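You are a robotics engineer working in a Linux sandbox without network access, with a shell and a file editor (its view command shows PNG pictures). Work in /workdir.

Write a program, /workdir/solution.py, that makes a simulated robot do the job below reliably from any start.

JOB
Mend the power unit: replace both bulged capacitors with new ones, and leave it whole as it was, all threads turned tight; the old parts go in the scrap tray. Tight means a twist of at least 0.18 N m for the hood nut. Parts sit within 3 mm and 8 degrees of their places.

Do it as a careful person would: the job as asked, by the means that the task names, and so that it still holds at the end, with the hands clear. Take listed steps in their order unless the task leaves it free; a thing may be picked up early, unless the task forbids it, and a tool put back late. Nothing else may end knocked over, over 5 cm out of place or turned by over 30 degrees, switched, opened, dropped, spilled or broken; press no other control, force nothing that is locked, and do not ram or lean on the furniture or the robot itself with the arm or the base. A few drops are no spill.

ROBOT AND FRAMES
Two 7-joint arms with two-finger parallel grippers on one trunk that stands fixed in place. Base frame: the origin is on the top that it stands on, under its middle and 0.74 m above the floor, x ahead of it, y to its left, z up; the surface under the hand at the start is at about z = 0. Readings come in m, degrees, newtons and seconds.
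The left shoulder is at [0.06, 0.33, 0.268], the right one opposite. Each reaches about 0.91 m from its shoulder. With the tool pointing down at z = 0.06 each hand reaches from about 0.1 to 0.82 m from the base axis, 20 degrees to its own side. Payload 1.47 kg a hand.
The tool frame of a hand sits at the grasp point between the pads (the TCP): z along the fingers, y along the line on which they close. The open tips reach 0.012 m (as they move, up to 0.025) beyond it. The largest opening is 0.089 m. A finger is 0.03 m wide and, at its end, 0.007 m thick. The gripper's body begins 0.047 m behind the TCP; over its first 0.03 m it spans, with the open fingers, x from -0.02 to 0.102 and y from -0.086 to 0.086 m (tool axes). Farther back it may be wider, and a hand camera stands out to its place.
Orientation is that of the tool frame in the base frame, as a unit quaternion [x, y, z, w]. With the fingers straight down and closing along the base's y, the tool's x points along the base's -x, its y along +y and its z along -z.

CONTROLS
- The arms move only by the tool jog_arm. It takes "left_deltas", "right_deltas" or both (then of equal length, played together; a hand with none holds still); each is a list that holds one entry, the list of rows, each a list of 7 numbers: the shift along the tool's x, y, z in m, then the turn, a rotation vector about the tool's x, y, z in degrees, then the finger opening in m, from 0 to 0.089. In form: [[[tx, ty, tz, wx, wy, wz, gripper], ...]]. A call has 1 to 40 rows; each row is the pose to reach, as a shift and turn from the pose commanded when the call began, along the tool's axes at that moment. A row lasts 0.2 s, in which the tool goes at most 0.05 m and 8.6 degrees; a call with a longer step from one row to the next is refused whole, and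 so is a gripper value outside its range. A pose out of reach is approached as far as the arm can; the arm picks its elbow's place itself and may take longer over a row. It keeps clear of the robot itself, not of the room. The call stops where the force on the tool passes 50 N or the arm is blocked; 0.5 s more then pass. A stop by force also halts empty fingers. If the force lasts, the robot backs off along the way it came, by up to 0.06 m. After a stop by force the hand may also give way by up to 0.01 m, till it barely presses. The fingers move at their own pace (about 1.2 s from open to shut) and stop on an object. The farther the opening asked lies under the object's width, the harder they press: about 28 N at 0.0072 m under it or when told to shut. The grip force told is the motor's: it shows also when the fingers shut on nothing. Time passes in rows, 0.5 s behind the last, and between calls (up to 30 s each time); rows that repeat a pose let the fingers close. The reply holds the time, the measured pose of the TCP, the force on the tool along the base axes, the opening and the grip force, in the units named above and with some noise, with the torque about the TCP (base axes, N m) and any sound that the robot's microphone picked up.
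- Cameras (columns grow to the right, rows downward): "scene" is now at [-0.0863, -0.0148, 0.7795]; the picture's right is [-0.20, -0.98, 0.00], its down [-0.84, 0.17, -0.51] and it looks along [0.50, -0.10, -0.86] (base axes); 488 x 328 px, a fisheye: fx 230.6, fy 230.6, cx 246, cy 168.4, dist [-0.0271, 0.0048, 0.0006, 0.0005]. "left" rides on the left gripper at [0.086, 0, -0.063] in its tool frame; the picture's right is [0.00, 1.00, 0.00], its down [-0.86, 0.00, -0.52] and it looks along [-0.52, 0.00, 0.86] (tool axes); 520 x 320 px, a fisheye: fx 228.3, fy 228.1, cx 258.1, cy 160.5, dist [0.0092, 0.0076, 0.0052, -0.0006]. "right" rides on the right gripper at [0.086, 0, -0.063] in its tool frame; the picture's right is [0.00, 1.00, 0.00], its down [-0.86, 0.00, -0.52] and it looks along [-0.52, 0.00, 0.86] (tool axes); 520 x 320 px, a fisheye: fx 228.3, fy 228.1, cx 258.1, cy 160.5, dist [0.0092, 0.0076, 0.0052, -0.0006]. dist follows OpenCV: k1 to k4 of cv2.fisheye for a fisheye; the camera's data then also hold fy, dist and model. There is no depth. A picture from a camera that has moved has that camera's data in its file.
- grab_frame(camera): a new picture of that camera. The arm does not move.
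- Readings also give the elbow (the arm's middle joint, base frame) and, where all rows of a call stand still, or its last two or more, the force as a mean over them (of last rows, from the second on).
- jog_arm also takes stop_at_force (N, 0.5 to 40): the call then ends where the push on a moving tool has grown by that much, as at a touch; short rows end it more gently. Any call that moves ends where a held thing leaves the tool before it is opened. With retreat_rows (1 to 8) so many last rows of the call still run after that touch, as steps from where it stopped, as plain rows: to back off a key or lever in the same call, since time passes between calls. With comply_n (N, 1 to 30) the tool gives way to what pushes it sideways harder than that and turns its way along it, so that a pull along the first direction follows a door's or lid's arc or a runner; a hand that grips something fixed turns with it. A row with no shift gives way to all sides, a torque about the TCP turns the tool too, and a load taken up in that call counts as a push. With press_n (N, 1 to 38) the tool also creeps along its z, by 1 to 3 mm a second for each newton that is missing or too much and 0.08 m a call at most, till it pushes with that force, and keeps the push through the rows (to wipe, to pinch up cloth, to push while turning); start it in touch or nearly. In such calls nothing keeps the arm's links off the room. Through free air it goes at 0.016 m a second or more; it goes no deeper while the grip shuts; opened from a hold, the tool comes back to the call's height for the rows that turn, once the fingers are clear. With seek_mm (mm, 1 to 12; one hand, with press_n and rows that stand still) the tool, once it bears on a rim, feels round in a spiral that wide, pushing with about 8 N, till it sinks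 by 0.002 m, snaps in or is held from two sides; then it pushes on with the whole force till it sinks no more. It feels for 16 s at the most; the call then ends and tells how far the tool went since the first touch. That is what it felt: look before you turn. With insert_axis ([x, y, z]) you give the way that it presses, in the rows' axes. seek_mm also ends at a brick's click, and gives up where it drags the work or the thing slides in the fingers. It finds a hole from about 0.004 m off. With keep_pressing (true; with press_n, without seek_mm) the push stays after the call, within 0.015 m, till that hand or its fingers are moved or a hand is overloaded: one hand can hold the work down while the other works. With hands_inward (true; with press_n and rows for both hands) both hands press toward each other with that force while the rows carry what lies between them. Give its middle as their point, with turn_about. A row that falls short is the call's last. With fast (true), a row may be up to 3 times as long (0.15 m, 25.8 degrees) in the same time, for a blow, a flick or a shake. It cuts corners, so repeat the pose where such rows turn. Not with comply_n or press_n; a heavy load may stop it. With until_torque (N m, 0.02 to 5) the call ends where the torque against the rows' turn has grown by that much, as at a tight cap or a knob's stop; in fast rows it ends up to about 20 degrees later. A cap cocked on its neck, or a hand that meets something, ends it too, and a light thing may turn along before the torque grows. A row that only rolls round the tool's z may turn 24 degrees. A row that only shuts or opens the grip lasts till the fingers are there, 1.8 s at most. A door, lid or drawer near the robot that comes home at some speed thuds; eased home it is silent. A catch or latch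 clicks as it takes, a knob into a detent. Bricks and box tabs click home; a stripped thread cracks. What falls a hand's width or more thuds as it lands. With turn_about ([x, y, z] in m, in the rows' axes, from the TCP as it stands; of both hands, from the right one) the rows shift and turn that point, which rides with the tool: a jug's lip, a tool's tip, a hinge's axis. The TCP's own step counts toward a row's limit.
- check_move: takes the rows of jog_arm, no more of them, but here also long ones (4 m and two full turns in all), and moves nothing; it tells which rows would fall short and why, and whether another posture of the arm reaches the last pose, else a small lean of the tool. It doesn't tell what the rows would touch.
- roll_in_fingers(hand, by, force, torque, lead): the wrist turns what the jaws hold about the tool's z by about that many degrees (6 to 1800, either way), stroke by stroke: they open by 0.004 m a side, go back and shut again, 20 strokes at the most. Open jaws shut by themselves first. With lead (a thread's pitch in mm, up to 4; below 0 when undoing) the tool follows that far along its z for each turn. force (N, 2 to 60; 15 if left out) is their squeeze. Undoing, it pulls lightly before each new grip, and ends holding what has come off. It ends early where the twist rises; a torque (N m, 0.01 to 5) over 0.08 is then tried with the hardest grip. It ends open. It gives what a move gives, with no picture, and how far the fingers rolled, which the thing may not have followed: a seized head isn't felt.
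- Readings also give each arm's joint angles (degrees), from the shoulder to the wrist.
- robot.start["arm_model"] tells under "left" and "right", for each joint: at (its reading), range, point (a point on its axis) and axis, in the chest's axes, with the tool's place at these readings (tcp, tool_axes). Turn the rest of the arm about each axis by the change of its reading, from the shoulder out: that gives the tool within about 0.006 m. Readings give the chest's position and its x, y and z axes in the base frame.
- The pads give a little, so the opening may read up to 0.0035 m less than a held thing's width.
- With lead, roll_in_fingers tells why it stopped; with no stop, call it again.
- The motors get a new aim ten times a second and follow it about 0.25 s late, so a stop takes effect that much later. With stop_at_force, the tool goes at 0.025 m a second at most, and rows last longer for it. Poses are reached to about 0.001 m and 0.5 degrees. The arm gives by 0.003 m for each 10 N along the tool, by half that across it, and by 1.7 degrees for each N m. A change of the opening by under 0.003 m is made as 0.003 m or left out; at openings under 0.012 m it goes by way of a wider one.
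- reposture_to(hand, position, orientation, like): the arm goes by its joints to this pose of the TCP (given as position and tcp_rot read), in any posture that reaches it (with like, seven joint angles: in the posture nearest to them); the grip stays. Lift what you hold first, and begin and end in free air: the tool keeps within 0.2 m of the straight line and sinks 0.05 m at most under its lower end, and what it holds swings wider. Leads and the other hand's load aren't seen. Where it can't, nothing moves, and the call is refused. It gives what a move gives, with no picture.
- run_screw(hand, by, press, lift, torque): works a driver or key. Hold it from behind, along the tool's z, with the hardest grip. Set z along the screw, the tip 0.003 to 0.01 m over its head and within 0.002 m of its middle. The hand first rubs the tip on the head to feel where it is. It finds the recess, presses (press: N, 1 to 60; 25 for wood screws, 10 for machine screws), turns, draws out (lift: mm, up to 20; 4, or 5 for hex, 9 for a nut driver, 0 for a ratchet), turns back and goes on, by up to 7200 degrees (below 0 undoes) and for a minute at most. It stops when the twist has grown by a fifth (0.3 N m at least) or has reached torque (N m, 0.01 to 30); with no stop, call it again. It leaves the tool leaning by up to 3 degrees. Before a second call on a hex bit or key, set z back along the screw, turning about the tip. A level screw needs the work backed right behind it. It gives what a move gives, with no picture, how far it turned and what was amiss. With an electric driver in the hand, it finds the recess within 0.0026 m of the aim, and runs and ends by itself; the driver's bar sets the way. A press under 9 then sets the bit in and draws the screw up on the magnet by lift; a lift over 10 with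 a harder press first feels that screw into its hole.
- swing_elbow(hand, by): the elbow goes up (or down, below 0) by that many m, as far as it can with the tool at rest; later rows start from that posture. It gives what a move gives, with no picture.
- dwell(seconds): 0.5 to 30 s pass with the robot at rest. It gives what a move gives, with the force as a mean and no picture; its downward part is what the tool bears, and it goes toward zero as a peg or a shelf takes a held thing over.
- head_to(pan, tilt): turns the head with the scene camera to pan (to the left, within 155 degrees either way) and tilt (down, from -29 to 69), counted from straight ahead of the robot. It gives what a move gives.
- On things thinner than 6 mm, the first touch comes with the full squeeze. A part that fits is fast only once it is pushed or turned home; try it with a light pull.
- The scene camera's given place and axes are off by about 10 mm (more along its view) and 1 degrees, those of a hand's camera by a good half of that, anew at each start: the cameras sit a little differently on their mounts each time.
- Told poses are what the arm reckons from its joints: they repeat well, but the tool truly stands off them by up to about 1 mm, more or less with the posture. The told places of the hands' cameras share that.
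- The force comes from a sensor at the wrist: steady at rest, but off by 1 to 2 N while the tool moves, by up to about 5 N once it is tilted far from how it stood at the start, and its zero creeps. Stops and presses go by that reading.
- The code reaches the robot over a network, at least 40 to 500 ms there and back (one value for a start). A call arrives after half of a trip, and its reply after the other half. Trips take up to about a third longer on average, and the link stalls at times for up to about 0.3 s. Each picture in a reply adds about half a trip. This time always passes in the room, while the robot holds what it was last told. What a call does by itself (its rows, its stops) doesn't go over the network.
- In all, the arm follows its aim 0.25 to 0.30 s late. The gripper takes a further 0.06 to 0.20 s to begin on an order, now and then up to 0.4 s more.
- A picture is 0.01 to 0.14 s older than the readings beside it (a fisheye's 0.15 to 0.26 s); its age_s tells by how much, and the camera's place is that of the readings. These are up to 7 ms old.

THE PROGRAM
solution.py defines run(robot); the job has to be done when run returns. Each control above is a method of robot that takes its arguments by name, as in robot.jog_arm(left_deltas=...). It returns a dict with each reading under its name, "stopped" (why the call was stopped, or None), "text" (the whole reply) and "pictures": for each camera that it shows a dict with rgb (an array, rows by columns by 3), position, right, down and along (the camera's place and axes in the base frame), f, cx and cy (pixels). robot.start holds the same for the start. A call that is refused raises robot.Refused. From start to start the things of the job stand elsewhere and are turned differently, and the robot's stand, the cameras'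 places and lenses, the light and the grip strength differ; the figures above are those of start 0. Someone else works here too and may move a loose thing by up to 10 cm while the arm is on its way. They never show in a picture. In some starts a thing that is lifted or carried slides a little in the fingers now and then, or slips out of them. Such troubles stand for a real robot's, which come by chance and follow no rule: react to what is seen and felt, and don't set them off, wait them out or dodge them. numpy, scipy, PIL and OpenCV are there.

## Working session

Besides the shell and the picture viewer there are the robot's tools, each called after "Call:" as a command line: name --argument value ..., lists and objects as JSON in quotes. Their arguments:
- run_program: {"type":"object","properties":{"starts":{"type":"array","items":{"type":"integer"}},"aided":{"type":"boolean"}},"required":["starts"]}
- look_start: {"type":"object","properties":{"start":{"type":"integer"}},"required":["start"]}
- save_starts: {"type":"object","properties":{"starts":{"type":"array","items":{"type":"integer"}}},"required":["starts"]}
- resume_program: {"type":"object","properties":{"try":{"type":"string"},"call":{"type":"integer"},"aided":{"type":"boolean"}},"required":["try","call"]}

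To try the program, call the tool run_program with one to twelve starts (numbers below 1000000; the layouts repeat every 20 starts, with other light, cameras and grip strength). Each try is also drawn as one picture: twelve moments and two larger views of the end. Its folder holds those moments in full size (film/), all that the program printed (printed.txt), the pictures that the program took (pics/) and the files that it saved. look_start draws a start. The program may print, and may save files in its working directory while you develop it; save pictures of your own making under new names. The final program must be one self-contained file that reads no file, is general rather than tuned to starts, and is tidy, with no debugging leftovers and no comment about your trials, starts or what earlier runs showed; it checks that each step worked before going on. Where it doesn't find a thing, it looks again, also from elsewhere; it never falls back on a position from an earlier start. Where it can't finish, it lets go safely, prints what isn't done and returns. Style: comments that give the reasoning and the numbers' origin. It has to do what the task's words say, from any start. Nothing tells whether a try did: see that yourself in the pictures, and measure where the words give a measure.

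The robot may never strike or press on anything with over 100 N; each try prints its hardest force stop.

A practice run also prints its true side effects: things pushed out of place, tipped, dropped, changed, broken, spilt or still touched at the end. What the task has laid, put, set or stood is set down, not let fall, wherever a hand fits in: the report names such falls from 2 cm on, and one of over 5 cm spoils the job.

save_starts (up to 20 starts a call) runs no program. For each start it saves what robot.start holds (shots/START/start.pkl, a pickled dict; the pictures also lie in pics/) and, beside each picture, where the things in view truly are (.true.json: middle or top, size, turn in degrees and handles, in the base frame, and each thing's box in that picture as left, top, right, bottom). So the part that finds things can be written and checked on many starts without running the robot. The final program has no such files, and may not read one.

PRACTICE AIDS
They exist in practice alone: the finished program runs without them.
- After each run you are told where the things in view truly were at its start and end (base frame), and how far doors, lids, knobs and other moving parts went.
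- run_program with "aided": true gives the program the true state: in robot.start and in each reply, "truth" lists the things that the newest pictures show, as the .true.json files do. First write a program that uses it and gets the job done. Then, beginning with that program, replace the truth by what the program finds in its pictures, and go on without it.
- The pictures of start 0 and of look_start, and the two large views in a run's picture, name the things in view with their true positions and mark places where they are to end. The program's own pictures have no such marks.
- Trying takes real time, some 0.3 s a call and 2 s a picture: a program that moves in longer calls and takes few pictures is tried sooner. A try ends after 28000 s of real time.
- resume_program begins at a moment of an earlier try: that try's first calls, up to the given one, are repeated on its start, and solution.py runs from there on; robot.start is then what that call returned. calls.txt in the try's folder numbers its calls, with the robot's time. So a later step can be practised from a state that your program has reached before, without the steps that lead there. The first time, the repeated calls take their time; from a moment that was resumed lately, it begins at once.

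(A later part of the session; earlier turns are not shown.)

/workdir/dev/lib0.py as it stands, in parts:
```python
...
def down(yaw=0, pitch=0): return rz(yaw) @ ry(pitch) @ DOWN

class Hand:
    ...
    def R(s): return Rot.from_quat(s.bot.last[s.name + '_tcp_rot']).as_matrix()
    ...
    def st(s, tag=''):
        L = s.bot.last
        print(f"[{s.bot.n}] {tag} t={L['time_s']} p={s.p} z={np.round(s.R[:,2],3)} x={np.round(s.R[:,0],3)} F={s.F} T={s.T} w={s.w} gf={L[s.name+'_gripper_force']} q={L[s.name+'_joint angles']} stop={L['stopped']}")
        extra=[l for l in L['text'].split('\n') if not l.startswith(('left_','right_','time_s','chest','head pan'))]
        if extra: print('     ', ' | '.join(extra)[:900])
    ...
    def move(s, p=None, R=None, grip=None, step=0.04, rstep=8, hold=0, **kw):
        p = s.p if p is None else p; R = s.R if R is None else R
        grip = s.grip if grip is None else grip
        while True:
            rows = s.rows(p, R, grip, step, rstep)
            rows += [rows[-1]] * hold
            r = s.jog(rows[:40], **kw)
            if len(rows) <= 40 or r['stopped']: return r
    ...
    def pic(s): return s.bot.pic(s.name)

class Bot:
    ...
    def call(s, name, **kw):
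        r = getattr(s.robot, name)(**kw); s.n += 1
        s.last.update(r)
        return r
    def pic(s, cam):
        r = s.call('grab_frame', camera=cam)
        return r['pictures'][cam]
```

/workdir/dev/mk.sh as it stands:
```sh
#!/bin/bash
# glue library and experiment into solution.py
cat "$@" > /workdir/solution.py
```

Call:
run_program --starts '[0]' --aided true

```text
start 0: the program ran to its end; ended at 21 s after 22 calls; force stops 0; side effects: none; picture: runs/003_start0/film.png
truly, at the start (base frame, m): vented hood middle [0.399, 0.1, 0.062], turned -90.0 degrees; capacitor middle [0.278, -0.143, 0.02], turned 4.0 degrees; capacitor middle [0.319, -0.16, 0.041], turned -90.0 degrees; hood nut middle [0.399, 0.198, 0.083], turned -90.0 degrees; hood nut middle [0.399, 0.002, 0.083], turned -90.0 degrees; scrap top [0.405, -0.168, 0.012], turned 96.0 degrees; power unit middle [0.399, 0.1, 0.05], turned -90.0 degrees; power job board middle [0.474, 0.1, 0.012], turned -90.0 degrees; power unit leaflet middle [0.635, 0.1, 0.141], turned -90.0 degrees; scrap tray middle [0.405, -0.168, 0.02], turned 96.0 degrees
truly, at the end (base frame, m): vented hood middle [0.399, 0.1, 0.062], turned -90.0 degrees; capacitor middle [0.278, -0.143, 0.02], turned 4.0 degrees; capacitor middle [0.319, -0.16, 0.041], turned -90.0 degrees; hood nut middle [0.399, 0.198, 0.083], turned -90.0 degrees; hood nut middle [0.399, 0.002, 0.083], turned -90.0 degrees; scrap top [0.405, -0.168, 0.012], turned 96.0 degrees; scrap tray middle [0.405, -0.168, 0.02], turned 96.0 degrees; power unit middle [0.399, 0.1, 0.05], turned -90.0 degrees; power job board middle [0.474, 0.1, 0.012], turned -90.0 degrees; power unit leaflet middle [0.635, 0.1,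 0.141], turned -90.0 degrees
he tool's z of: [80.0, -360.0]
[15]  t=13.7 p=[ 0.3005 -0.1432  0.1206] z=[-0.006 -0.006 -1.   ] x=[-1.     0.002  0.006] F=[ 0.2 -0.2  0.9] T=[0.02 0.04 0.  ] w=0.0889 gf=0.0 q=[63.5, -25.2, -26.9, 158.0, -15.5, 46.2, -130.1] stop=None
      right joints allow a turn about the tool's z of: [360.0, -80.0]
[17]  t=14.8 p=[ 0.2778 -0.1429  0.075 ] z=[ 0.008  0.006 -1.   ] x=[-1.    -0.006 -0.008] F=[ 0.3 -0.2  0.2] T=[ 0.03  0.05 -0.01] w=0.0889 gf=0.0 q=[63.9, -20.9, -26.5, 164.8, -16.4, 34.6, -127.8] stop=None
      right joints allow a turn about the tool's z of: [360.0, -80.0]
[19]  t=17.2 p=[ 0.2781 -0.1431  0.0846] z=[ 0.004 -0.    -1.   ] x=[-0.496  0.868 -0.002] F=[ 0.  -0.5  0.3] T=[0.07 0.   0.  ] w=0.0889 gf=0.1 q=[53.0, -21.3, -14.0, 164.2, -8.7, 36.7, -72.8] stop=None
      right joints allow a turn about the tool's z of: [300.0, -140.0]
[21]  t=21.2 p=[ 0.2778 -0.1426  0.0847] z=[-0.004 -0.    -1.   ] x=[-0.498 -0.867  0.002] F=[0.1 0.  0.3] T=[ 0.    0.02 -0.01] w=0.0889 gf=0.0 q=[85.0, -29.2, -49.8, 162.4, -33.2, 42.6, -175.2] stop=None
      right joints allow a turn about the tool's z of: [360.0, -20.0]
[{'name': 'vented hood', 'centre': [0.399, 0.1, 0.062], 'size': [0.228, 0.126, 0.071], 'yaw': -90.0, 'tilt': 0, 'foot_top_z': [0.026, 0.097]}, {'name': 'capacitor', 'centre': [0.278, -0.143, 0.02], 'size': [0.025, 0.025, 0.047], 'yaw': 4.0, 'tilt': 90, 'foot_top_z': [0.006, 0.035]}, {'name': 'capacitor', 'centre': [0.319, -0.16, 0.041], 'size': [0.025, 0.025, 0.047], 'yaw': -90.0, 'tilt': 0, 'foot_top_z': [0.017, 0.064]}, {'name': 'hood nut', 'centre': [0.399, 0.198, 0.083], 'size': [0.026, 0.026, 0.013], 'yaw': -90.0, 'tilt': 0, 'foot_top_z': [0.077, 0.09]}, {'name': 'hood nut', 'centre': [0.399, 0.002, 0.083], 'size': [0.026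, 0.026, 0.013], 'yaw': -90.0, 'tilt': 0, 'foot_top_z': [0.077, 0.09]}, {'name': 'scrap', 'top': [0.405, -0.168, 0.012], 'size': [0.124, 0.09], 'yaw': 96.0}, {'name': 'scrap tray', 'centre': [0.405, -0.168, 0.02], 'size': [0.13, 0.096, 0.024], 'yaw': 96.0, 'tilt': 0, 'foot_top_z': [0.008, 0.032]}, {'name': 'power unit', 'centre': [0.399, 0.1, 0.05], 'size': [0.244, 0.138, 0.084], 'yaw': -90.0, 'tilt': 0, 'foot_top_z': [0.008, 0.092]}, {'name': 'power job board', 'centre': [0.474, 0.1, 0.012], 'size': [0.72, 0.53, 0.024], 'yaw': -90.0, 'tilt': 0, 'foot_top_z': [0.0, 0.024]}, {'name': 'power unit leaflet', 'centre': [0.635, 0.1, 0.141], 'size': [0.42, 0.193, 0.265], 'yaw': -90.0, 'tilt': 0, 'foot_top_z': [0.008, 0.273]}]
```

```bash
cd /workdir; ls runs/003_start0 runs/003_start0/*/; cut -c1-400 runs/003_start0/printed.txt | head -60; cat runs/003_start0/calls.txt | cut -c1-200
cat > dev/mont.py <<'EOF'
import sys, glob, os
from PIL import Image, ImageDraw
# usage: mont.py out scale cols files...
out, sc, cols = sys.argv[1], float(sys.argv[2]), int(sys.argv[3])
fs = sys.argv[4:]
ims = []
for f in fs:
    im = Image.open(f).convert('RGB')
    if 'left' in os.path.basename(f) or 'right' in os.path.basename(f): im = im.rotate(180)
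    im = im.resize((int(im.width*sc), int(im.height*sc)), Image.LANCZOS)
    ImageDraw.Draw(im).text((5,5), '/'.join(f.split('/')[-3:]), fill=(255,255,0)); ims.append(im)
W, H = max(i.width for i in ims), max(i.height for i in ims)
M = Image.new('RGB', (W*cols, H*((len(ims)+cols-1)//cols)))
for k, im in enumerate(ims): M.paste(im, ((k%cols)*W, (k//cols)*H))
M.save(out)
EOF
```

```text
runs/003_start0:
calls.txt
film
film.png
pics
printed.txt
solution.py

runs/003_start0/film/:
00_0s.png
01_0s.png
02_5s.png
03_5s.png
04_5s.png
05_10s.png
06_10s.png
07_17s.png
08_17s.png
09_17s.png
10_21s.png
11_21s.png

runs/003_start0/pics/:
000_left.json
000_left.png
000_right.json
000_right.png
000_scene.json
000_scene.png
003_left.json
003_left.png
005_left.json
005_left.png
008_left.json
008_left.png
010_left.json
010_left.png
012_left.json
012_left.png
014_left.json
014_left.png
018_right.json
018_right.png
020_right.json
020_right.png
023_right.json
023_right.png
025_right.json
025_right.png
['Refused', 'start']
[1] r t=1.0 p=[ 0.32   -0.2004  0.2994] z=[ 0.  0. -1.] x=[-1.  0.  0.] F=[-0.1 -0.2  0. ] T=[ 0.03 -0.01  0.  ] w=0.0889 gf=0.0 q=[59.7, -41.9, -23.9, 137.3, -15.8, 82.3, -136.3] stop=None
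      right joints allow a turn about the tool's z of: [360.0, -110.0]
dict_keys(['stopped', 'text', 'time_s', 'left_position', 'left_tcp_rot', 'left_contact_force', 'left_wrist_torque', 'left_gripper_width', 'left_gripper_force', 'left_joint angles', 'left_elbow', 'right_position', 'right_tcp_rot', 'right_contact_force', 'right_wrist_torque', 'right_gripper_width', 'right_gripper_force', 'right_joint angles', 'right_elbow', "right joints allow a turn about the tool'
time_s: 1.0
left_position: [0.3631, 0.1466, 0.3092]
left_tcp_rot: [0.0, 1.0, 0.0, 0.0]
left_contact_force: [0.0, -0.1, 0.1]
left_wrist_torque: [0.02, 0.0, 0.0]
left_gripper_width: 0.0889
left_gripper_force: 0.0
left_joint angles: [61.4, -27.2, -24.3, 126.9, -11.0, 78.3, -138.1]
left_elbow: [0.035, 0.4211, 0.551]
right_position: [0.32, -0.2004, 0.2994]
right_tcp_rot: [0.0, 1.0, 0.0, 0.0]
right_contact_force: [-0.1, -0.2, 0.0]
right_wrist_torque: [0.03, -0.01, 0.0]
right_gripper_width: 0.0889
right_gripper_force: 0.0
right_joint angles: [59.7, -41.9, -23.9, 137.3, -15.8, 82.3, -136.3]
right_elbow: [-0.0019, -0.4789, 0.5182]
right joints allow a turn about the tool's z of: [360.0, -110.0]
chest position: [-0.0002, -0.0002, 0.2679]
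chest axes: [[1.0, 0.0, 0.0], [0.0, 1.0, 0.0], [0.0, 0.0, 1.0]]
head pan, tilt: [-11.3, 59.2]
[2] leaf t=2.4 p=[0.5001 0.201  0.2998] z=[ 0.256 -0.002 -0.967] x=[-0.967  0.002 -0.256] F=[0.5 0.6 0. ] T=[-0.08  0.06 -0.01] w=0.0889 gf=0.1 q=[56.7, -18.0, -34.1, 124.2, -18.4, 58.2, -149.4] stop=None
      left joints allow a turn about the tool's z of: [60.0, -340.0]
[4] leaf t=3.8 p=[0.5006 0.0986 0.3004] z=[ 0.258  0.    -0.966] x=[-0.966  0.    -0.258] F=[0.1 0.1 0.1] T=[-0.02  0.01  0.  ] w=0.0889 gf=0.0 q=[60.9, -7.3, -28.6, 115.9, -13.4, 58.4, -142.1] stop=None
      left joints allow a turn about the tool's z of: [30.0, -320.0]
[6] leaf t=5.1 p=[4.998e-01 3.000e-04 2.997e-01] z=[ 0.264  0.003 -0.965] x=[-0.965 -0.006 -0.264] F=[ 0.3  0.4 -0.6] T=[-0.04  0.    0.  ] w=0.0889 gf=0.1 q=[63.4, 5.0, -23.8, 103.4, -9.0, 60.7, -136.2] stop=None
      left joints allow a turn about the tool's z of: [40.0, -310.0]
[8]  t=7.2 p=[0.4002 0.2006 0.2495] z=[ 0.002 -0.008 -1.   ] x=[-1.     0.008 -0.002] F=[0.  0.3 0.3] T=[-0.05  0.    0.01] w=0.0889 gf=0.0 q=[58.0, -26.0, -32.5, 134.3, -14.4, 68.3, -146.8] stop=None
      left joints allow a turn about the tool's z of: [70.0, -340.0]
[10]  t=8.6 p=[0.4008 0.1994 0.1309] z=[-0.006  0.008 -1.   ] x=[-1.    -0.006  0.006] F=[-0.1  0.2  0.5] T=[-0.03 -0.02  0.  ] w=0.0889 gf=0.1 q=[58.8, -14.2, -37.6, 146.0, -12.4, 46.4, -148.9] stop=None
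      left joints allow a turn about the tool's z of: [60.0, -330.0]
[12]  t=10.1 p=[0.3989 0.0997 0.1496] z=[ 0.004 -0.    -1.   ] x=[-1.     0.004 -0.004] F=[-0.2  0.   0.3] T=[ 0.01 -0.03  0.01] w=0.0889 gf=0.0 q=[65.3, -6.3, -30.7, 136.8, -4.4, 48.5, -142.5] stop=None
      left joints allow a turn about the tool's z of: [30.0, -320.0]
[14]  t=12.0 p=[0.3493 0.3004 0.2499] z=[ 0.008 -0.006 -1.   ] x=[-1.     0.002 -0.008] F=[-0.1  0.2  0.1] T=[-0.01  0.    0.01] w=0.0889 gf=0.0 q=[48.0, -45.8, -33.0, 144.9, -23.5, 76.6, -150.9] stop=None
      left joints allow a turn about the tool's z of: [80.0, -360.0]
[15]  t=13.7 p=[ 0.3005 -0.1432  0.1206] z=[-0.006 -0.006 -1.   ] x=[-1.     0.002  0.006] F=[ 0.2 -0.2  0.9] T=[0.02 0.04 0.  ] w=0.0889 gf=0.0 q=[63.5, -25.2, -26.9, 158.0, -15.5, 46.2, -130.1] stop=None
      right joints allow a turn about the tool's z of: [360.0, -80.0]
[17]  t=14.8 p=[ 0.2778 -0.1429  0.075 ] z=[ 0.008  0.006 -1.   ] x=[-1.    -0.006 -0.008] F=[ 0.3 -0.2  0.2] T=[ 0.03  0.05 -0.01] w=0.0889 gf=0.0 q=[63.9, -20.9, -26.5, 164.8, -16.4, 34.6, -127.8] stop=None
      right joints allow a turn about the tool's z of: [360.0, -80.0]
[19]  t=17.2 p=[ 0.2781 -0.1431  0.0846] z=[ 0.004 -0.    -1.   ] x=[-0.496  0.868 -0.002] F=[ 0.  -0.5  0.3] T=[0.07 0.   0.  ] w=0.0889 gf=0.1 q=[53.0, -21.3, -14.0, 164.2, -8.7, 36.7, -72.8] stop=None
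      right joints allow a turn about the tool's z of: [300.0, -140.0]
[21]  t=21.2 p=[ 0.2778 -0.1426  0.0847] z=[-0.004 -0.    -1.   ] x=[-0.498 -0.867  0.002] F=[0.1 0.  0.3] T=[ 0.    0.02 -0.01] w=0.0889 gf=0.0 q=[85.0, -29.2, -49.8, 162.4, -33.2, 42.6, -175.2] stop=None
      right joints allow a turn about the tool's z of: [360.0, -20.0]
[{'name': 'vented hood', 'centre': [0.399, 0.1, 0.062], 'size': [0.228, 0.126, 0.071], 'yaw': -90.0, 'tilt': 0, 'foot_top_z': [0.026, 0.097]}, {'name': 'capacitor', 'centre': [0.278, -0.143, 0.02], 'size': [0.025, 0.025, 0.047], 'yaw': 4.0, 'tilt': 90, 'foot_top_z': [0.006, 0.035]}, {'name': 'capacitor', 'centre': [0.319, -0.16, 0.041], 'size': [0.025, 0.025, 0.047], 'yaw': -90.0, 'tilt': 0, 'foot
1 1.0 s jog_arm
2 2.4 s jog_arm
3 2.5 s grab_frame
4 3.8 s jog_arm
5 3.9 s grab_frame
6 5.1 s jog_arm
7 5.3 s grab_frame
8 7.2 s jog_arm
9 7.3 s grab_frame
10 8.6 s jog_arm
11 8.7 s grab_frame
12 10.1 s jog_arm
13 10.2 s grab_frame
14 12.0 s jog_arm
15 13.7 s jog_arm
16 13.8 s grab_frame
17 14.8 s jog_arm
18 14.9 s grab_frame
19 17.2 s jog_arm
20 17.3 s grab_frame
21 21.2 s jog_arm
22 21.3 s grab_frame
```

```bash
cd /workdir; python3 dev/mont.py view/a.png 2 2 runs/003_start0/pics/00{3,5,8}_left.png runs/003_start0/pics/012_left.png;  python3 dev/mont.py view/b.png 2 2 runs/003_start0/pics/0{18,20,23,25}_right.png; cat runs/003_start0/pics/003_left.json
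```

```text
{"position": [0.4002, 0.2021, 0.3393], "right": [0.0021, 1.0, -0.0026], "down": [0.6948, 0.0004, 0.7192], "along": [0.7192, -0.0033, -0.6948], "f": 228.3, "cx": 258.1, "cy": 160.5, "fy": 228.1, "dist": [0.0092, 0.0076, 0.0052, -0.0006], "model": "fisheye", "age_s": 0.216}
```

View /workdir/view/a.png

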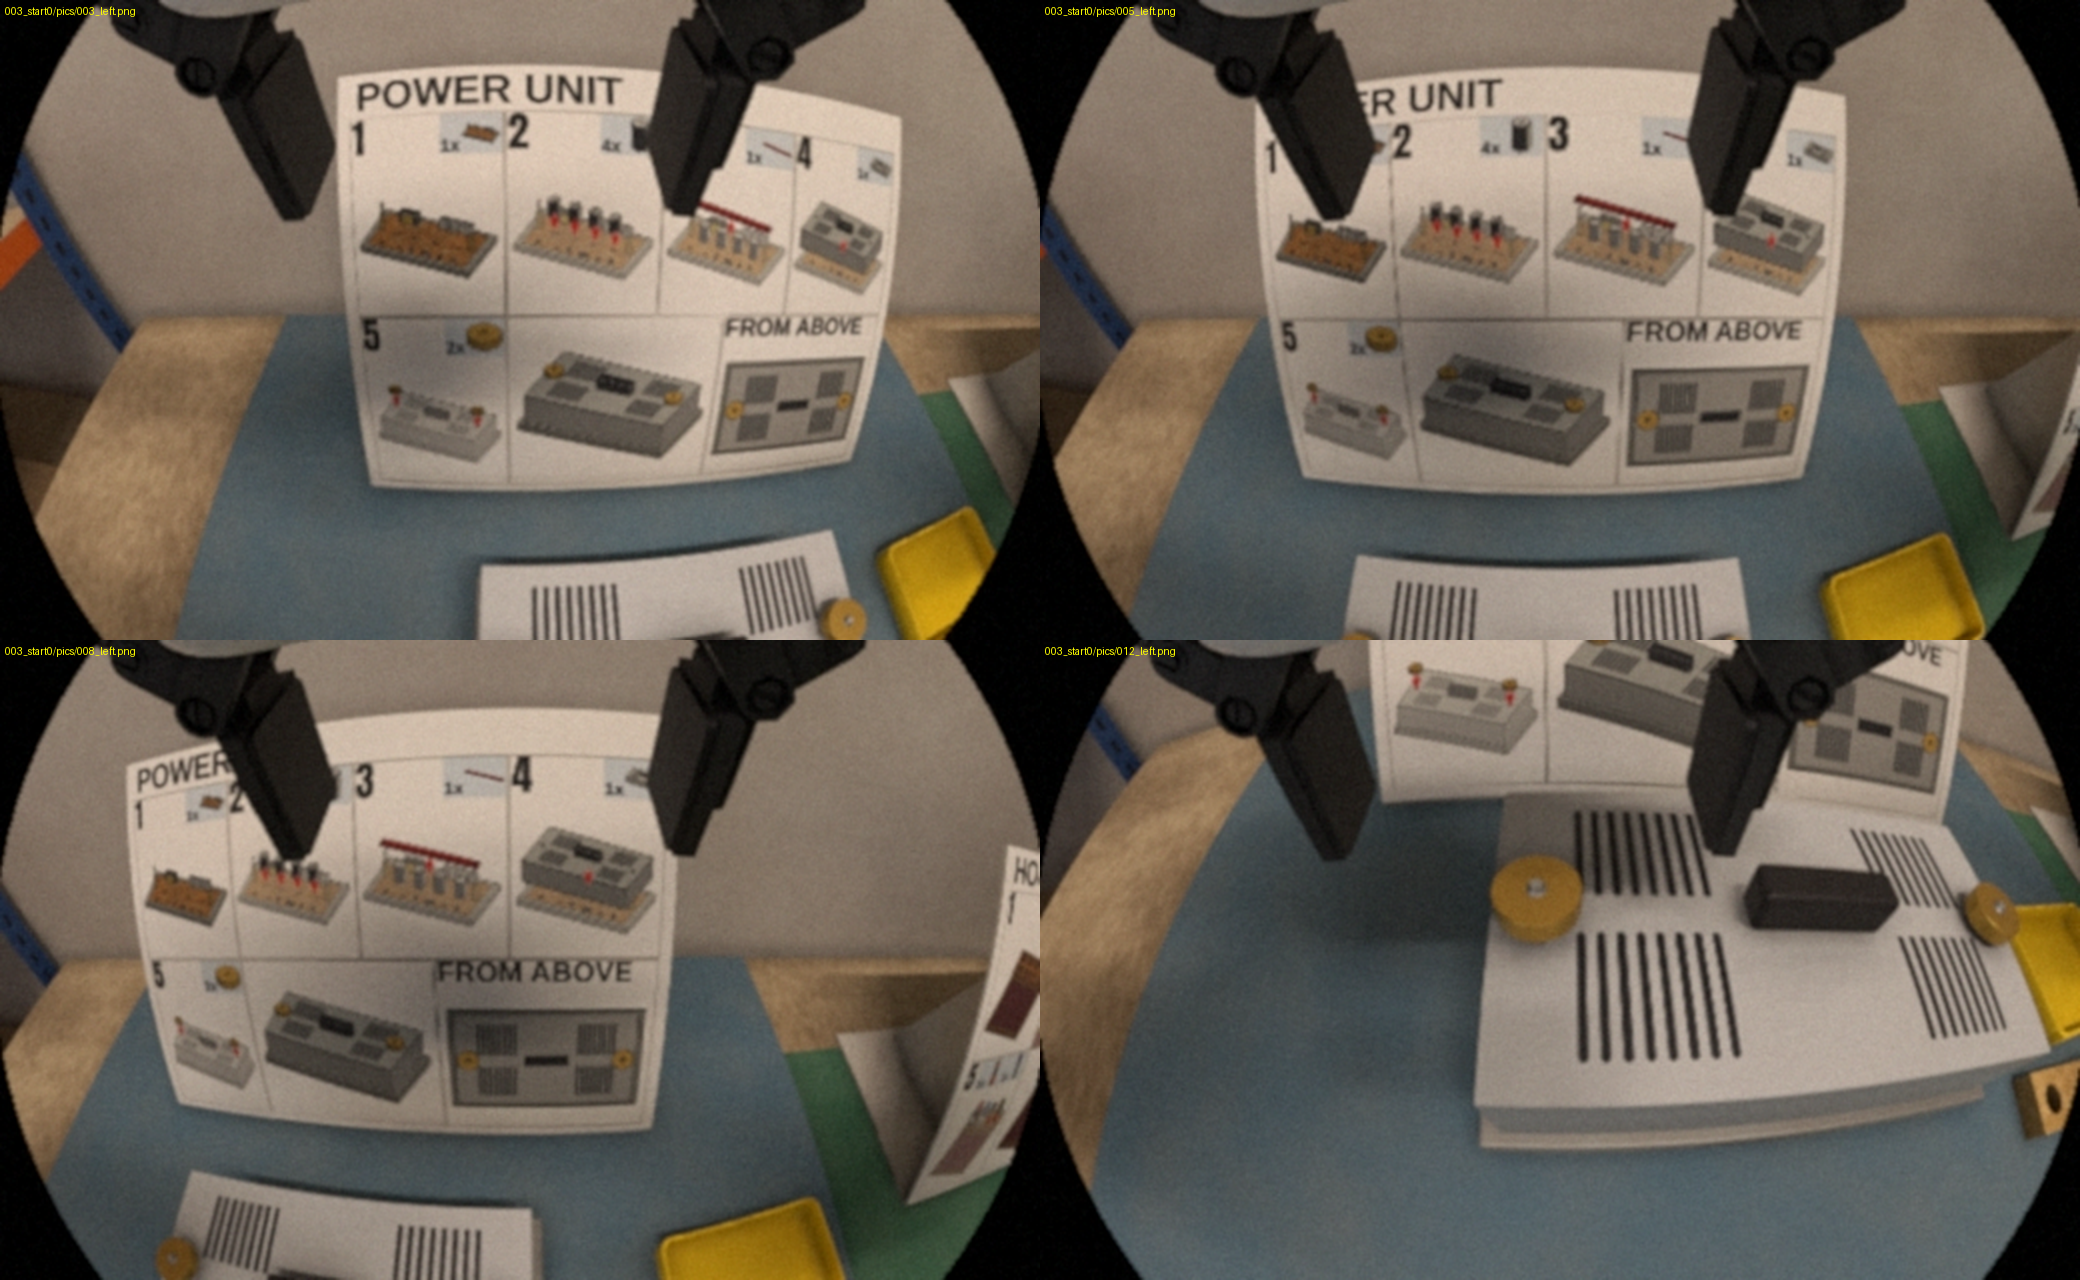

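View /workdir/view/b.png

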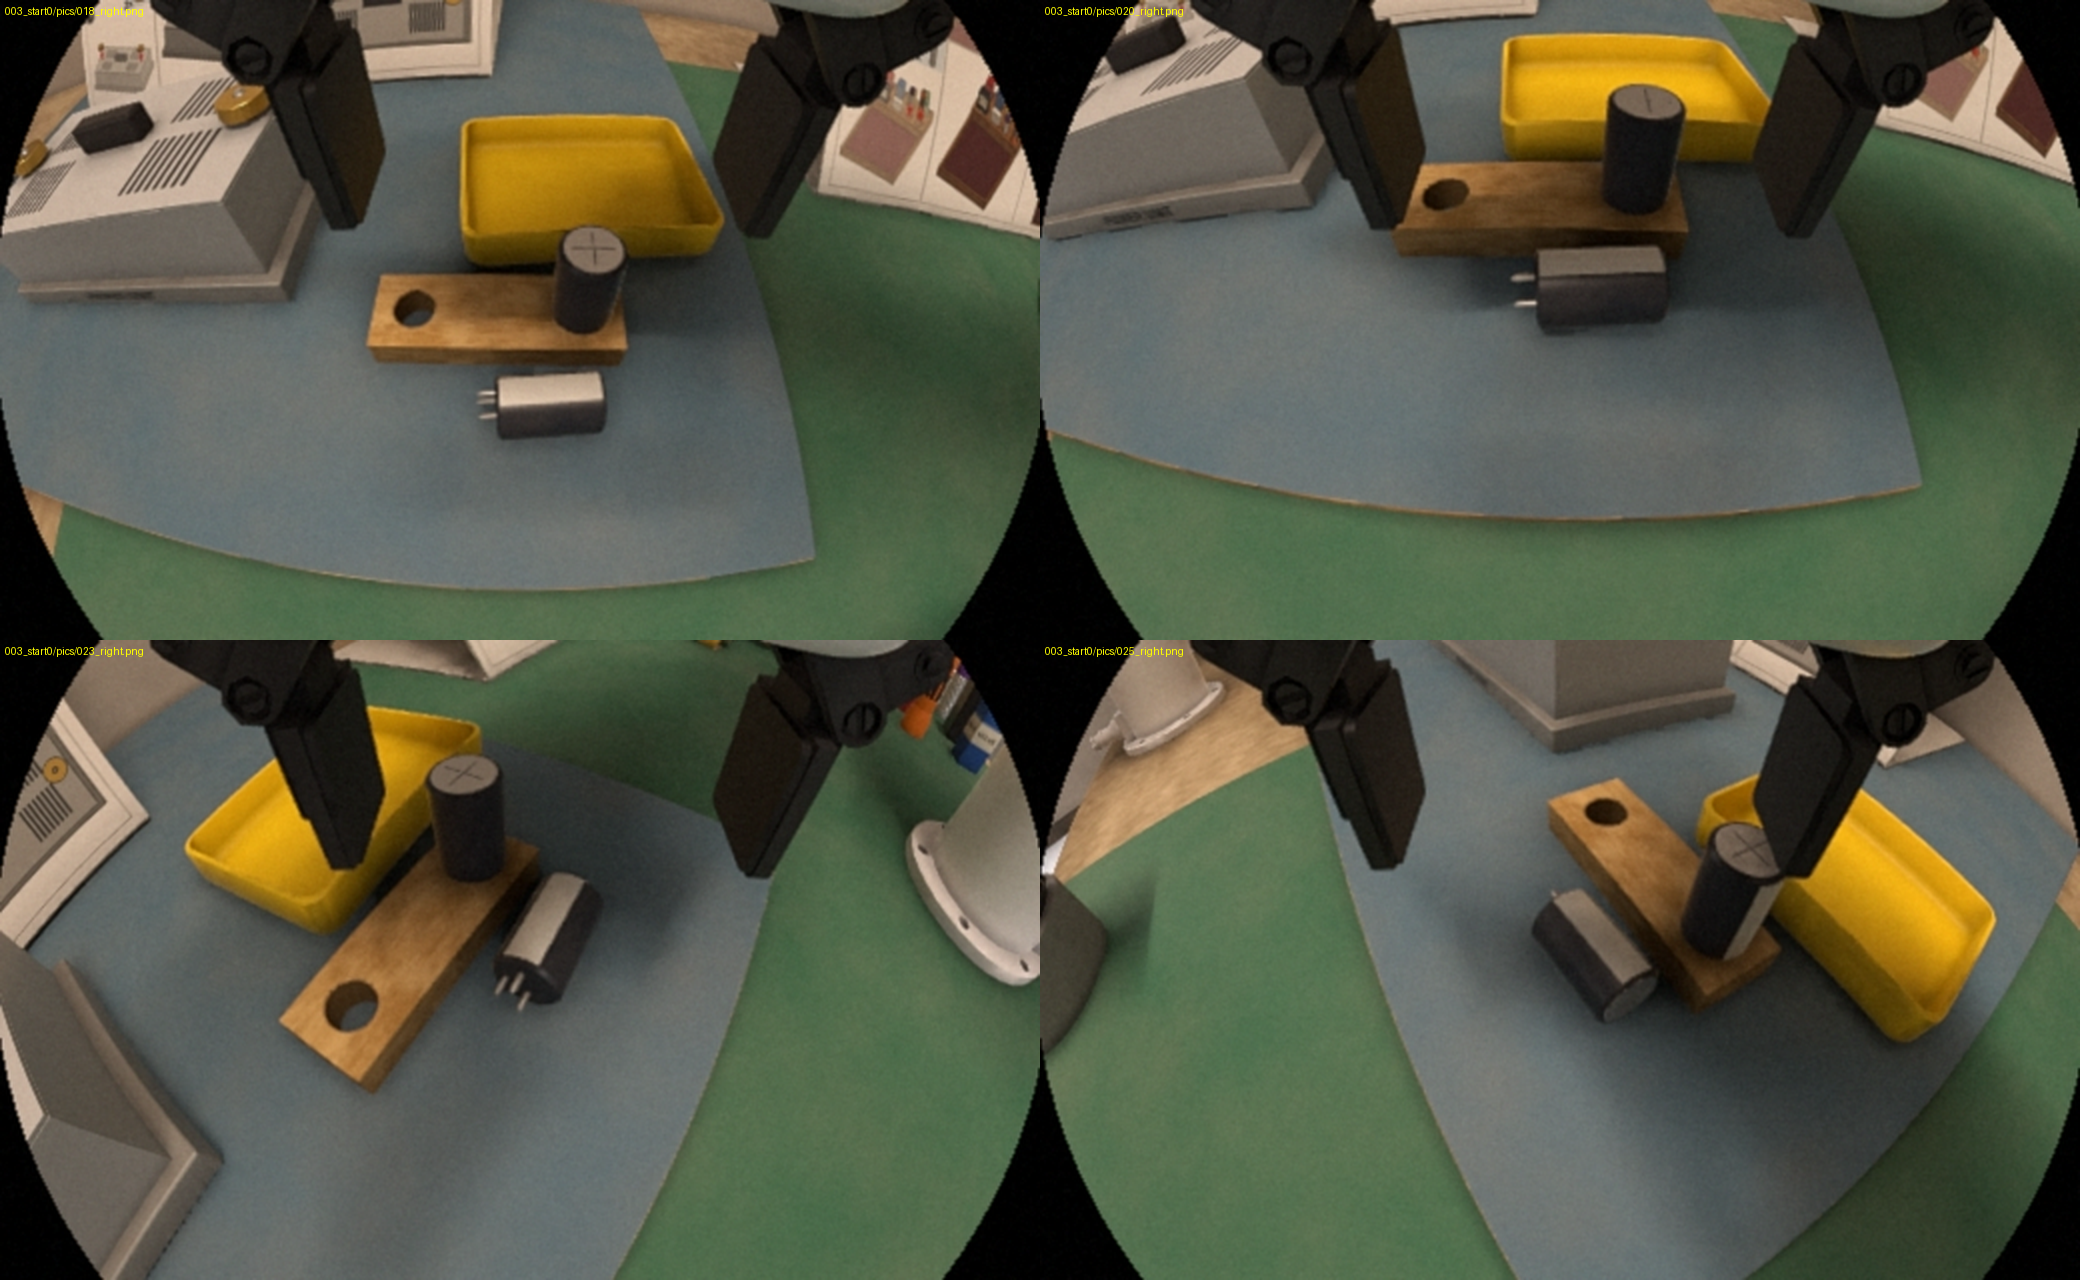

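```bash
cd /workdir; cat > dev/e2.py <<'EOF'
def run(robot):
    b = Bot(robot); L, R = b.L, b.Rr
    R.move([0.35,-0.25,0.30], down())
    L.move([0.30,0.33,0.2], down())
    for g in (0.089,0.07,0.05,0.035,0.025,0.012,0.0):
        L.move([0.30,0.33,0.042], down(), grip=g, hold=3); L.st('above'); L.pic()
        L.move([0.30,0.33,0.012], down(), step=0.001, stop_at_force=3); L.st('touch %g'%g)
    L.move([0.30,0.33,0.16], down(), grip=0.045)
    L.move([0.399,0.198,0.16], down())
    L.move([0.399,0.198,0.105], down(), step=0.01, hold=2); L.st('nut'); L.pic()
    for k in range(4):
        b.call('roll_in_fingers', hand='left', by=-720, force=30, lead=-1.0); L.st('roll')
        print(b.last['text'][-600:])
        r=L.pic()
        print([t for t in b.last['truth'] if t['name']=='hood nut'])
EOF
dev/mk.sh dev/lib0.py dev/e2.py
```

```text
(no output)
```

Call:
run_program --starts '[0]' --aided true

```text
start 0: the program ran to its end; ended at 298 s after 35 calls; force stops 0; side effects: none; picture: runs/004_start0/film.png
truly, at the start (base frame, m): vented hood middle [0.399, 0.1, 0.062], turned -90.0 degrees; capacitor middle [0.278, -0.143, 0.02], turned 4.0 degrees; capacitor middle [0.319, -0.16, 0.041], turned -90.0 degrees; hood nut middle [0.399, 0.198, 0.083], turned -90.0 degrees; hood nut middle [0.399, 0.002, 0.083], turned -90.0 degrees; scrap top [0.405, -0.168, 0.012], turned 96.0 degrees; power unit middle [0.399, 0.1, 0.05], turned -90.0 degrees; power job board middle [0.474, 0.1, 0.012], turned -90.0 degrees; power unit leaflet middle [0.635, 0.1, 0.141], turned -90.0 degrees; scrap tray middle [0.405, -0.168, 0.02], turned 96.0 degrees
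truly, at the end (base frame, m): vented hood middle [0.399, 0.1, 0.062], turned -90.0 degrees; capacitor middle [0.278, -0.143, 0.02], turned 4.0 degrees; capacitor middle [0.319, -0.16, 0.041], turned -90.0 degrees; hood nut middle [0.399, 0.198, 0.089], turned 127.0 degrees; hood nut middle [0.399, 0.002, 0.083], turned -90.0 degrees; scrap top [0.405, -0.168, 0.012], turned 96.0 degrees; power unit middle [0.399, 0.1, 0.05], turned -90.0 degrees; power job board middle [0.474, 0.1, 0.012], turned -90.0 degrees; power unit leaflet middle [0.635, 0.1, 0.141], turned -90.0 degrees; scrap tray middle [0.405, -0.168, 0.02], turned 96.0 degrees; caddy leaflet middle [0.529, -0.55, 0.133], turned -90.0 degrees
0.198, 0.087], 'size': [0.026, 0.026, 0.013], 'yaw': -90.0, 'tilt': 0, 'foot_top_z': [0.081, 0.094]}, {'name': 'hood nut', 'centre': [0.399, 0.002, 0.083], 'size': [0.026, 0.026, 0.013], 'yaw': -90.0, 'tilt': 0, 'foot_top_z': [0.077, 0.09]}]
[32] roll t=231.7 p=[0.3994 0.1985 0.1116] z=[ 0.02  -0.018 -1.   ] x=[1.    0.006 0.02 ] F=[-0.3  0.   0.2] T=[ 0.01 -0.05  0.  ] w=0.0392 gf=0.1 q=[11.5, -10.3, 9.7, 149.5, 3.6, 39.4, 18.6] stop=None
      fingers rolled: -720.0 | strokes: 6
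11.5, -10.3, 9.7, 149.5, 3.6, 39.4, 18.6]
left_elbow: [0.0571, 0.3222, 0.566]
right_position: [0.3496, -0.2499, 0.3]
right_tcp_rot: [0.0, 1.0, 0.0, -0.001]
right_contact_force: [0.1, 0.0, 0.4]
right_mean force: [0.08, 0.1, 0.36]
right_wrist_torque: [-0.01, 0.02, -0.01]
right_gripper_width: 0.0889
right_gripper_force: 0.0
right_joint angles: [56.8, -42.2, -29.7, 135.5, -19.5, 83.2, -143.6]
right_elbow: [-0.0068, -0.481, 0.516]
chest position: [-0.0002, -0.0002, 0.2679]
chest axes: [[1.0, 0.0, 0.0], [0.0, 1.0, 0.0], [0.0, 0.0, 1.0]]
head pan, tilt: [-11.3, 59.2]
fingers rolled: -720.0
strokes: 6
[{'name': 'hood nut', 'centre': [0.399, 0.198, 0.089], 'size': [0.026, 0.026, 0.013], 'yaw': -90.0, 'tilt': 0, 'foot_top_z': [0.083, 0.096]}, {'name': 'hood nut', 'centre': [0.399, 0.002, 0.083], 'size': [0.026, 0.026, 0.013], 'yaw': -90.0, 'tilt': 0, 'foot_top_z': [0.077, 0.09]}]
[34] roll t=297.7 p=[0.3986 0.1986 0.1119] z=[ 0.022 -0.017 -1.   ] x=[ 0.998 -0.06   0.022] F=[-0.2  0.2  0. ] T=[-0.03 -0.04  0.01] w=0.0396 gf=0.0 q=[11.1, -10.6, 10.1, 149.7, 3.7, 39.3, 14.8] stop=None
      fingers rolled: -405.0 | strokes: 8
 -10.6, 10.1, 149.7, 3.7, 39.3, 14.8]
left_elbow: [0.0549, 0.3222, 0.5662]
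right_position: [0.3496, -0.2499, 0.3]
right_tcp_rot: [0.0, 1.0, 0.0, -0.001]
right_contact_force: [-0.1, 0.4, 0.1]
right_mean force: [-0.08, 0.3, 0.11]
right_wrist_torque: [-0.05, -0.01, -0.01]
right_gripper_width: 0.0889
right_gripper_force: 0.2
right_joint angles: [56.8, -42.2, -29.7, 135.5, -19.5, 83.2, -143.6]
right_elbow: [-0.0068, -0.481, 0.516]
chest position: [-0.0002, -0.0002, 0.2679]
chest axes: [[1.0, 0.0, 0.0], [0.0, 1.0, 0.0], [0.0, 0.0, 1.0]]
head pan, tilt: [-11.3, 59.2]
fingers rolled: -405.0
strokes: 8
[{'name': 'hood nut', 'centre': [0.399, 0.198, 0.089], 'size': [0.026, 0.026, 0.013], 'yaw': 127.0, 'tilt': 0, 'foot_top_z': [0.083, 0.096]}, {'name': 'hood nut', 'centre': [0.399, 0.002, 0.083], 'size': [0.026, 0.026, 0.013], 'yaw': -90.0, 'tilt': 0, 'foot_top_z': [0.077, 0.09]}]
```

```bash
cd /workdir; grep -A1 '^\[[0-9]' runs/004_start0/printed.txt | grep -v '^--' | grep -v 'joints allow' | cut -c1-330; ls runs/004_start0/pics/*left.png; python3 dev/mont.py view/a.png 1 3 $(ls runs/004_start0/pics/*left.png | tail -12)
```

```text
[3] above t=5.2 p=[0.3001 0.3308 0.0421] z=[ 0.  0. -1.] x=[-1.  0.  0.] F=[-0.2  0.2  0.2] T=[-0.02 -0.04  0.01] w=0.0889 gf=0.0 q=[43.7, -32.2, -57.9, 171.8, -48.4, 37.2, -147.9] stop=None
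[5] touch 0.089 t=11.0 p=[0.3006 0.3304 0.0203] z=[ 0.  0. -1.] x=[-1.  0.  0.] F=[ 0.3 -0.4  0.7] T=[0.01 0.03 0.  ] w=0.0889 gf=0.2 q=[47.9, -23.1, -63.1, 171.9, -48.9, 27.7, -147.7] stop=stopped in row 25 (left hand): the force on the tool changed by as much as was asked; the commanded pose now lies on the row's line, as far 
[6] above t=12.4 p=[0.2998 0.3297 0.0416] z=[ 0.  0. -1.] x=[-1.  0.  0.] F=[ 0.  -0.1 -0.1] T=[0.01 0.   0.  ] w=0.07 gf=0.1 q=[43.7, -32.0, -57.8, 171.9, -48.3, 36.9, -147.7] stop=None
[8] touch 0.07 t=16.8 p=[0.2997 0.3295 0.0268] z=[ 0.  0. -1.] x=[-1.  0.  0.] F=[ 0.2 -0.2  0.7] T=[ 0.   -0.01  0.  ] w=0.07 gf=0.1 q=[46.3, -26.0, -61.1, 172.0, -49.0, 30.6, -147.5] stop=stopped in row 18 (left hand): the force on the tool changed by as much as was asked; the commanded pose now lies on the row's line, as far 
[9] above t=18.2 p=[0.2997 0.3311 0.0422] z=[ 0.  0. -1.] x=[-1.  0.  0.] F=[ 0.3 -0.1  0.4] T=[0.02 0.05 0.  ] w=0.0499 gf=0.0 q=[43.5, -32.1, -57.7, 171.8, -48.2, 37.1, -148.0] stop=None
[11] touch 0.05 t=21.6 p=[0.3    0.3297 0.0308] z=[ 0.  0. -1.] x=[-1.  0.  0.] F=[-0.4  0.   0.6] T=[ 0.   -0.05  0.  ] w=0.0499 gf=0.1 q=[45.5, -27.7, -60.1, 171.9, -48.7, 32.4, -147.6] stop=stopped in row 13 (left hand): the force on the tool changed by as much as was asked; the commanded pose now lies on the row's line, as f
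[12] above t=23.0 p=[0.2998 0.3308 0.0416] z=[ 0.  0. -1.] x=[-1.  0.  0.] F=[ 0.  -0.2  0.1] T=[0.03 0.   0.  ] w=0.0348 gf=0.1 q=[43.5, -31.9, -57.7, 171.8, -48.2, 36.8, -148.0] stop=None
[14] touch 0.035 t=26.0 p=[0.2997 0.33   0.0328] z=[ 0.  0. -1.] x=[-1.  0.  0.] F=[-0.5  0.1  0.7] T=[ 0.   -0.04  0.  ] w=0.0348 gf=0.0 q=[45.0, -28.4, -59.6, 172.0, -48.6, 33.2, -147.8] stop=stopped in row 11 (left hand): the force on the tool changed by as much as was asked; the commanded pose now lies on the row's line, as 
[15] above t=27.4 p=[0.3006 0.3299 0.0417] z=[ 0.  0. -1.] x=[-1.  0.  0.] F=[ 0.2 -0.5 -0.2] T=[0.08 0.03 0.  ] w=0.0249 gf=0.1 q=[43.8, -31.6, -57.7, 171.7, -47.9, 36.7, -148.0] stop=None
[17] touch 0.025 t=30.5 p=[0.2997 0.3305 0.0332] z=[ 0.  0. -1.] x=[-1.  0.  0.] F=[0.3 0.5 0.6] T=[-0.08  0.03  0.01] w=0.0249 gf=0.1 q=[44.7, -28.6, -59.4, 172.0, -48.6, 33.4, -147.9] stop=stopped in row 11 (left hand): the force on the tool changed by as much as was asked; the commanded pose now lies on the row's line, as far
[18] above t=31.9 p=[0.3009 0.3292 0.0421] z=[ 0.  0. -1.] x=[-1.  0.  0.] F=[-0.1  0.   0. ] T=[ 0.   -0.01  0.  ] w=0.0121 gf=0.1 q=[43.8, -31.7, -57.5, 171.7, -47.7, 36.8, -148.0] stop=None
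[20] touch 0.012 t=34.9 p=[0.3004 0.3298 0.0334] z=[ 0.  0. -1.] x=[-1.  0.  0.] F=[-0.4 -0.2  0.9] T=[-0.03 -0.07  0.  ] w=0.0121 gf=0.0 q=[45.0, -28.4, -59.4, 171.9, -48.3, 33.2, -147.9] stop=stopped in row 11 (left hand): the force on the tool changed by as much as was asked; the commanded pose now lies on the row's line, as 
[21] above t=36.4 p=[0.3    0.33   0.0424] z=[ 0.  0. -1.] x=[-1.  0.  0.] F=[0.1 0.2 0.1] T=[-0.03  0.02  0.  ] w=0.0 gf=21.9 q=[43.4, -31.9, -57.4, 171.8, -47.8, 36.9, -148.2] stop=None
[23] touch 0 t=39.4 p=[0.2998 0.3302 0.0323] z=[ 0.  0. -1.] x=[-1.  0.  0.] F=[ 0.1 -0.4  0.3] T=[0.06 0.   0.  ] w=0.0 gf=21.8 q=[44.8, -28.2, -59.4, 172.0, -48.4, 32.9, -148.0] stop=stopped in row 11 (left hand): the force on the tool changed by as much as was asked; the commanded pose now lies on the row's line, as far along
[26] nut t=44.7 p=[0.399  0.1991 0.1055] z=[ 0.    -0.004 -1.   ] x=[-1.    -0.002  0.   ] F=[-0.3 -0.2 -0.2] T=[ 0.03 -0.04  0.  ] w=0.0449 gf=0.1 q=[66.8, -12.2, -46.5, 148.4, -13.2, 40.7, -148.9] stop=None
[28] roll t=97.4 p=[0.3992 0.1981 0.1085] z=[ 0.008 -0.01  -1.   ] x=[ 1.    -0.002  0.008] F=[-0.2 -0.1 -0.2] T=[ 0.02 -0.04  0.  ] w=0.0392 gf=0.0 q=[22.7, -9.3, -1.7, 149.1, 0.2, 39.5, 20.8] stop=None
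      fingers rolled: -720.0 | strokes: 5
[30] roll t=164.5 p=[0.3988 0.1981 0.1101] z=[ 0.014 -0.006 -1.   ] x=[ 1.    -0.004  0.014] F=[-0.2  0.   0.2] T=[ 0.01 -0.03 -0.01] w=0.0392 gf=0.1 q=[13.5, -9.8, 7.8, 149.1, 2.2, 39.7, 19.4] stop=None
      fingers rolled: -720.0 | strokes: 6
[32] roll t=231.7 p=[0.3994 0.1985 0.1116] z=[ 0.02  -0.018 -1.   ] x=[1.    0.006 0.02 ] F=[-0.3  0.   0.2] T=[ 0.01 -0.05  0.  ] w=0.0392 gf=0.1 q=[11.5, -10.3, 9.7, 149.5, 3.6, 39.4, 18.6] stop=None
      fingers rolled: -720.0 | strokes: 6
[34] roll t=297.7 p=[0.3986 0.1986 0.1119] z=[ 0.022 -0.017 -1.   ] x=[ 0.998 -0.06   0.022] F=[-0.2  0.2  0. ] T=[-0.03 -0.04  0.01] w=0.0396 gf=0.0 q=[11.1, -10.6, 10.1, 149.7, 3.7, 39.3, 14.8] stop=None
      fingers rolled: -405.0 | strokes: 8
runs/004_start0/pics/000_left.png
runs/004_start0/pics/005_left.png
runs/004_start0/pics/009_left.png
runs/004_start0/pics/013_left.png
runs/004_start0/pics/017_left.png
runs/004_start0/pics/020_left.png
runs/004_start0/pics/024_left.png
runs/004_start0/pics/028_left.png
runs/004_start0/pics/034_left.png
runs/004_start0/pics/037_left.png
runs/004_start0/pics/040_left.png
runs/004_start0/pics/043_left.png
runs/004_start0/pics/046_left.png
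```

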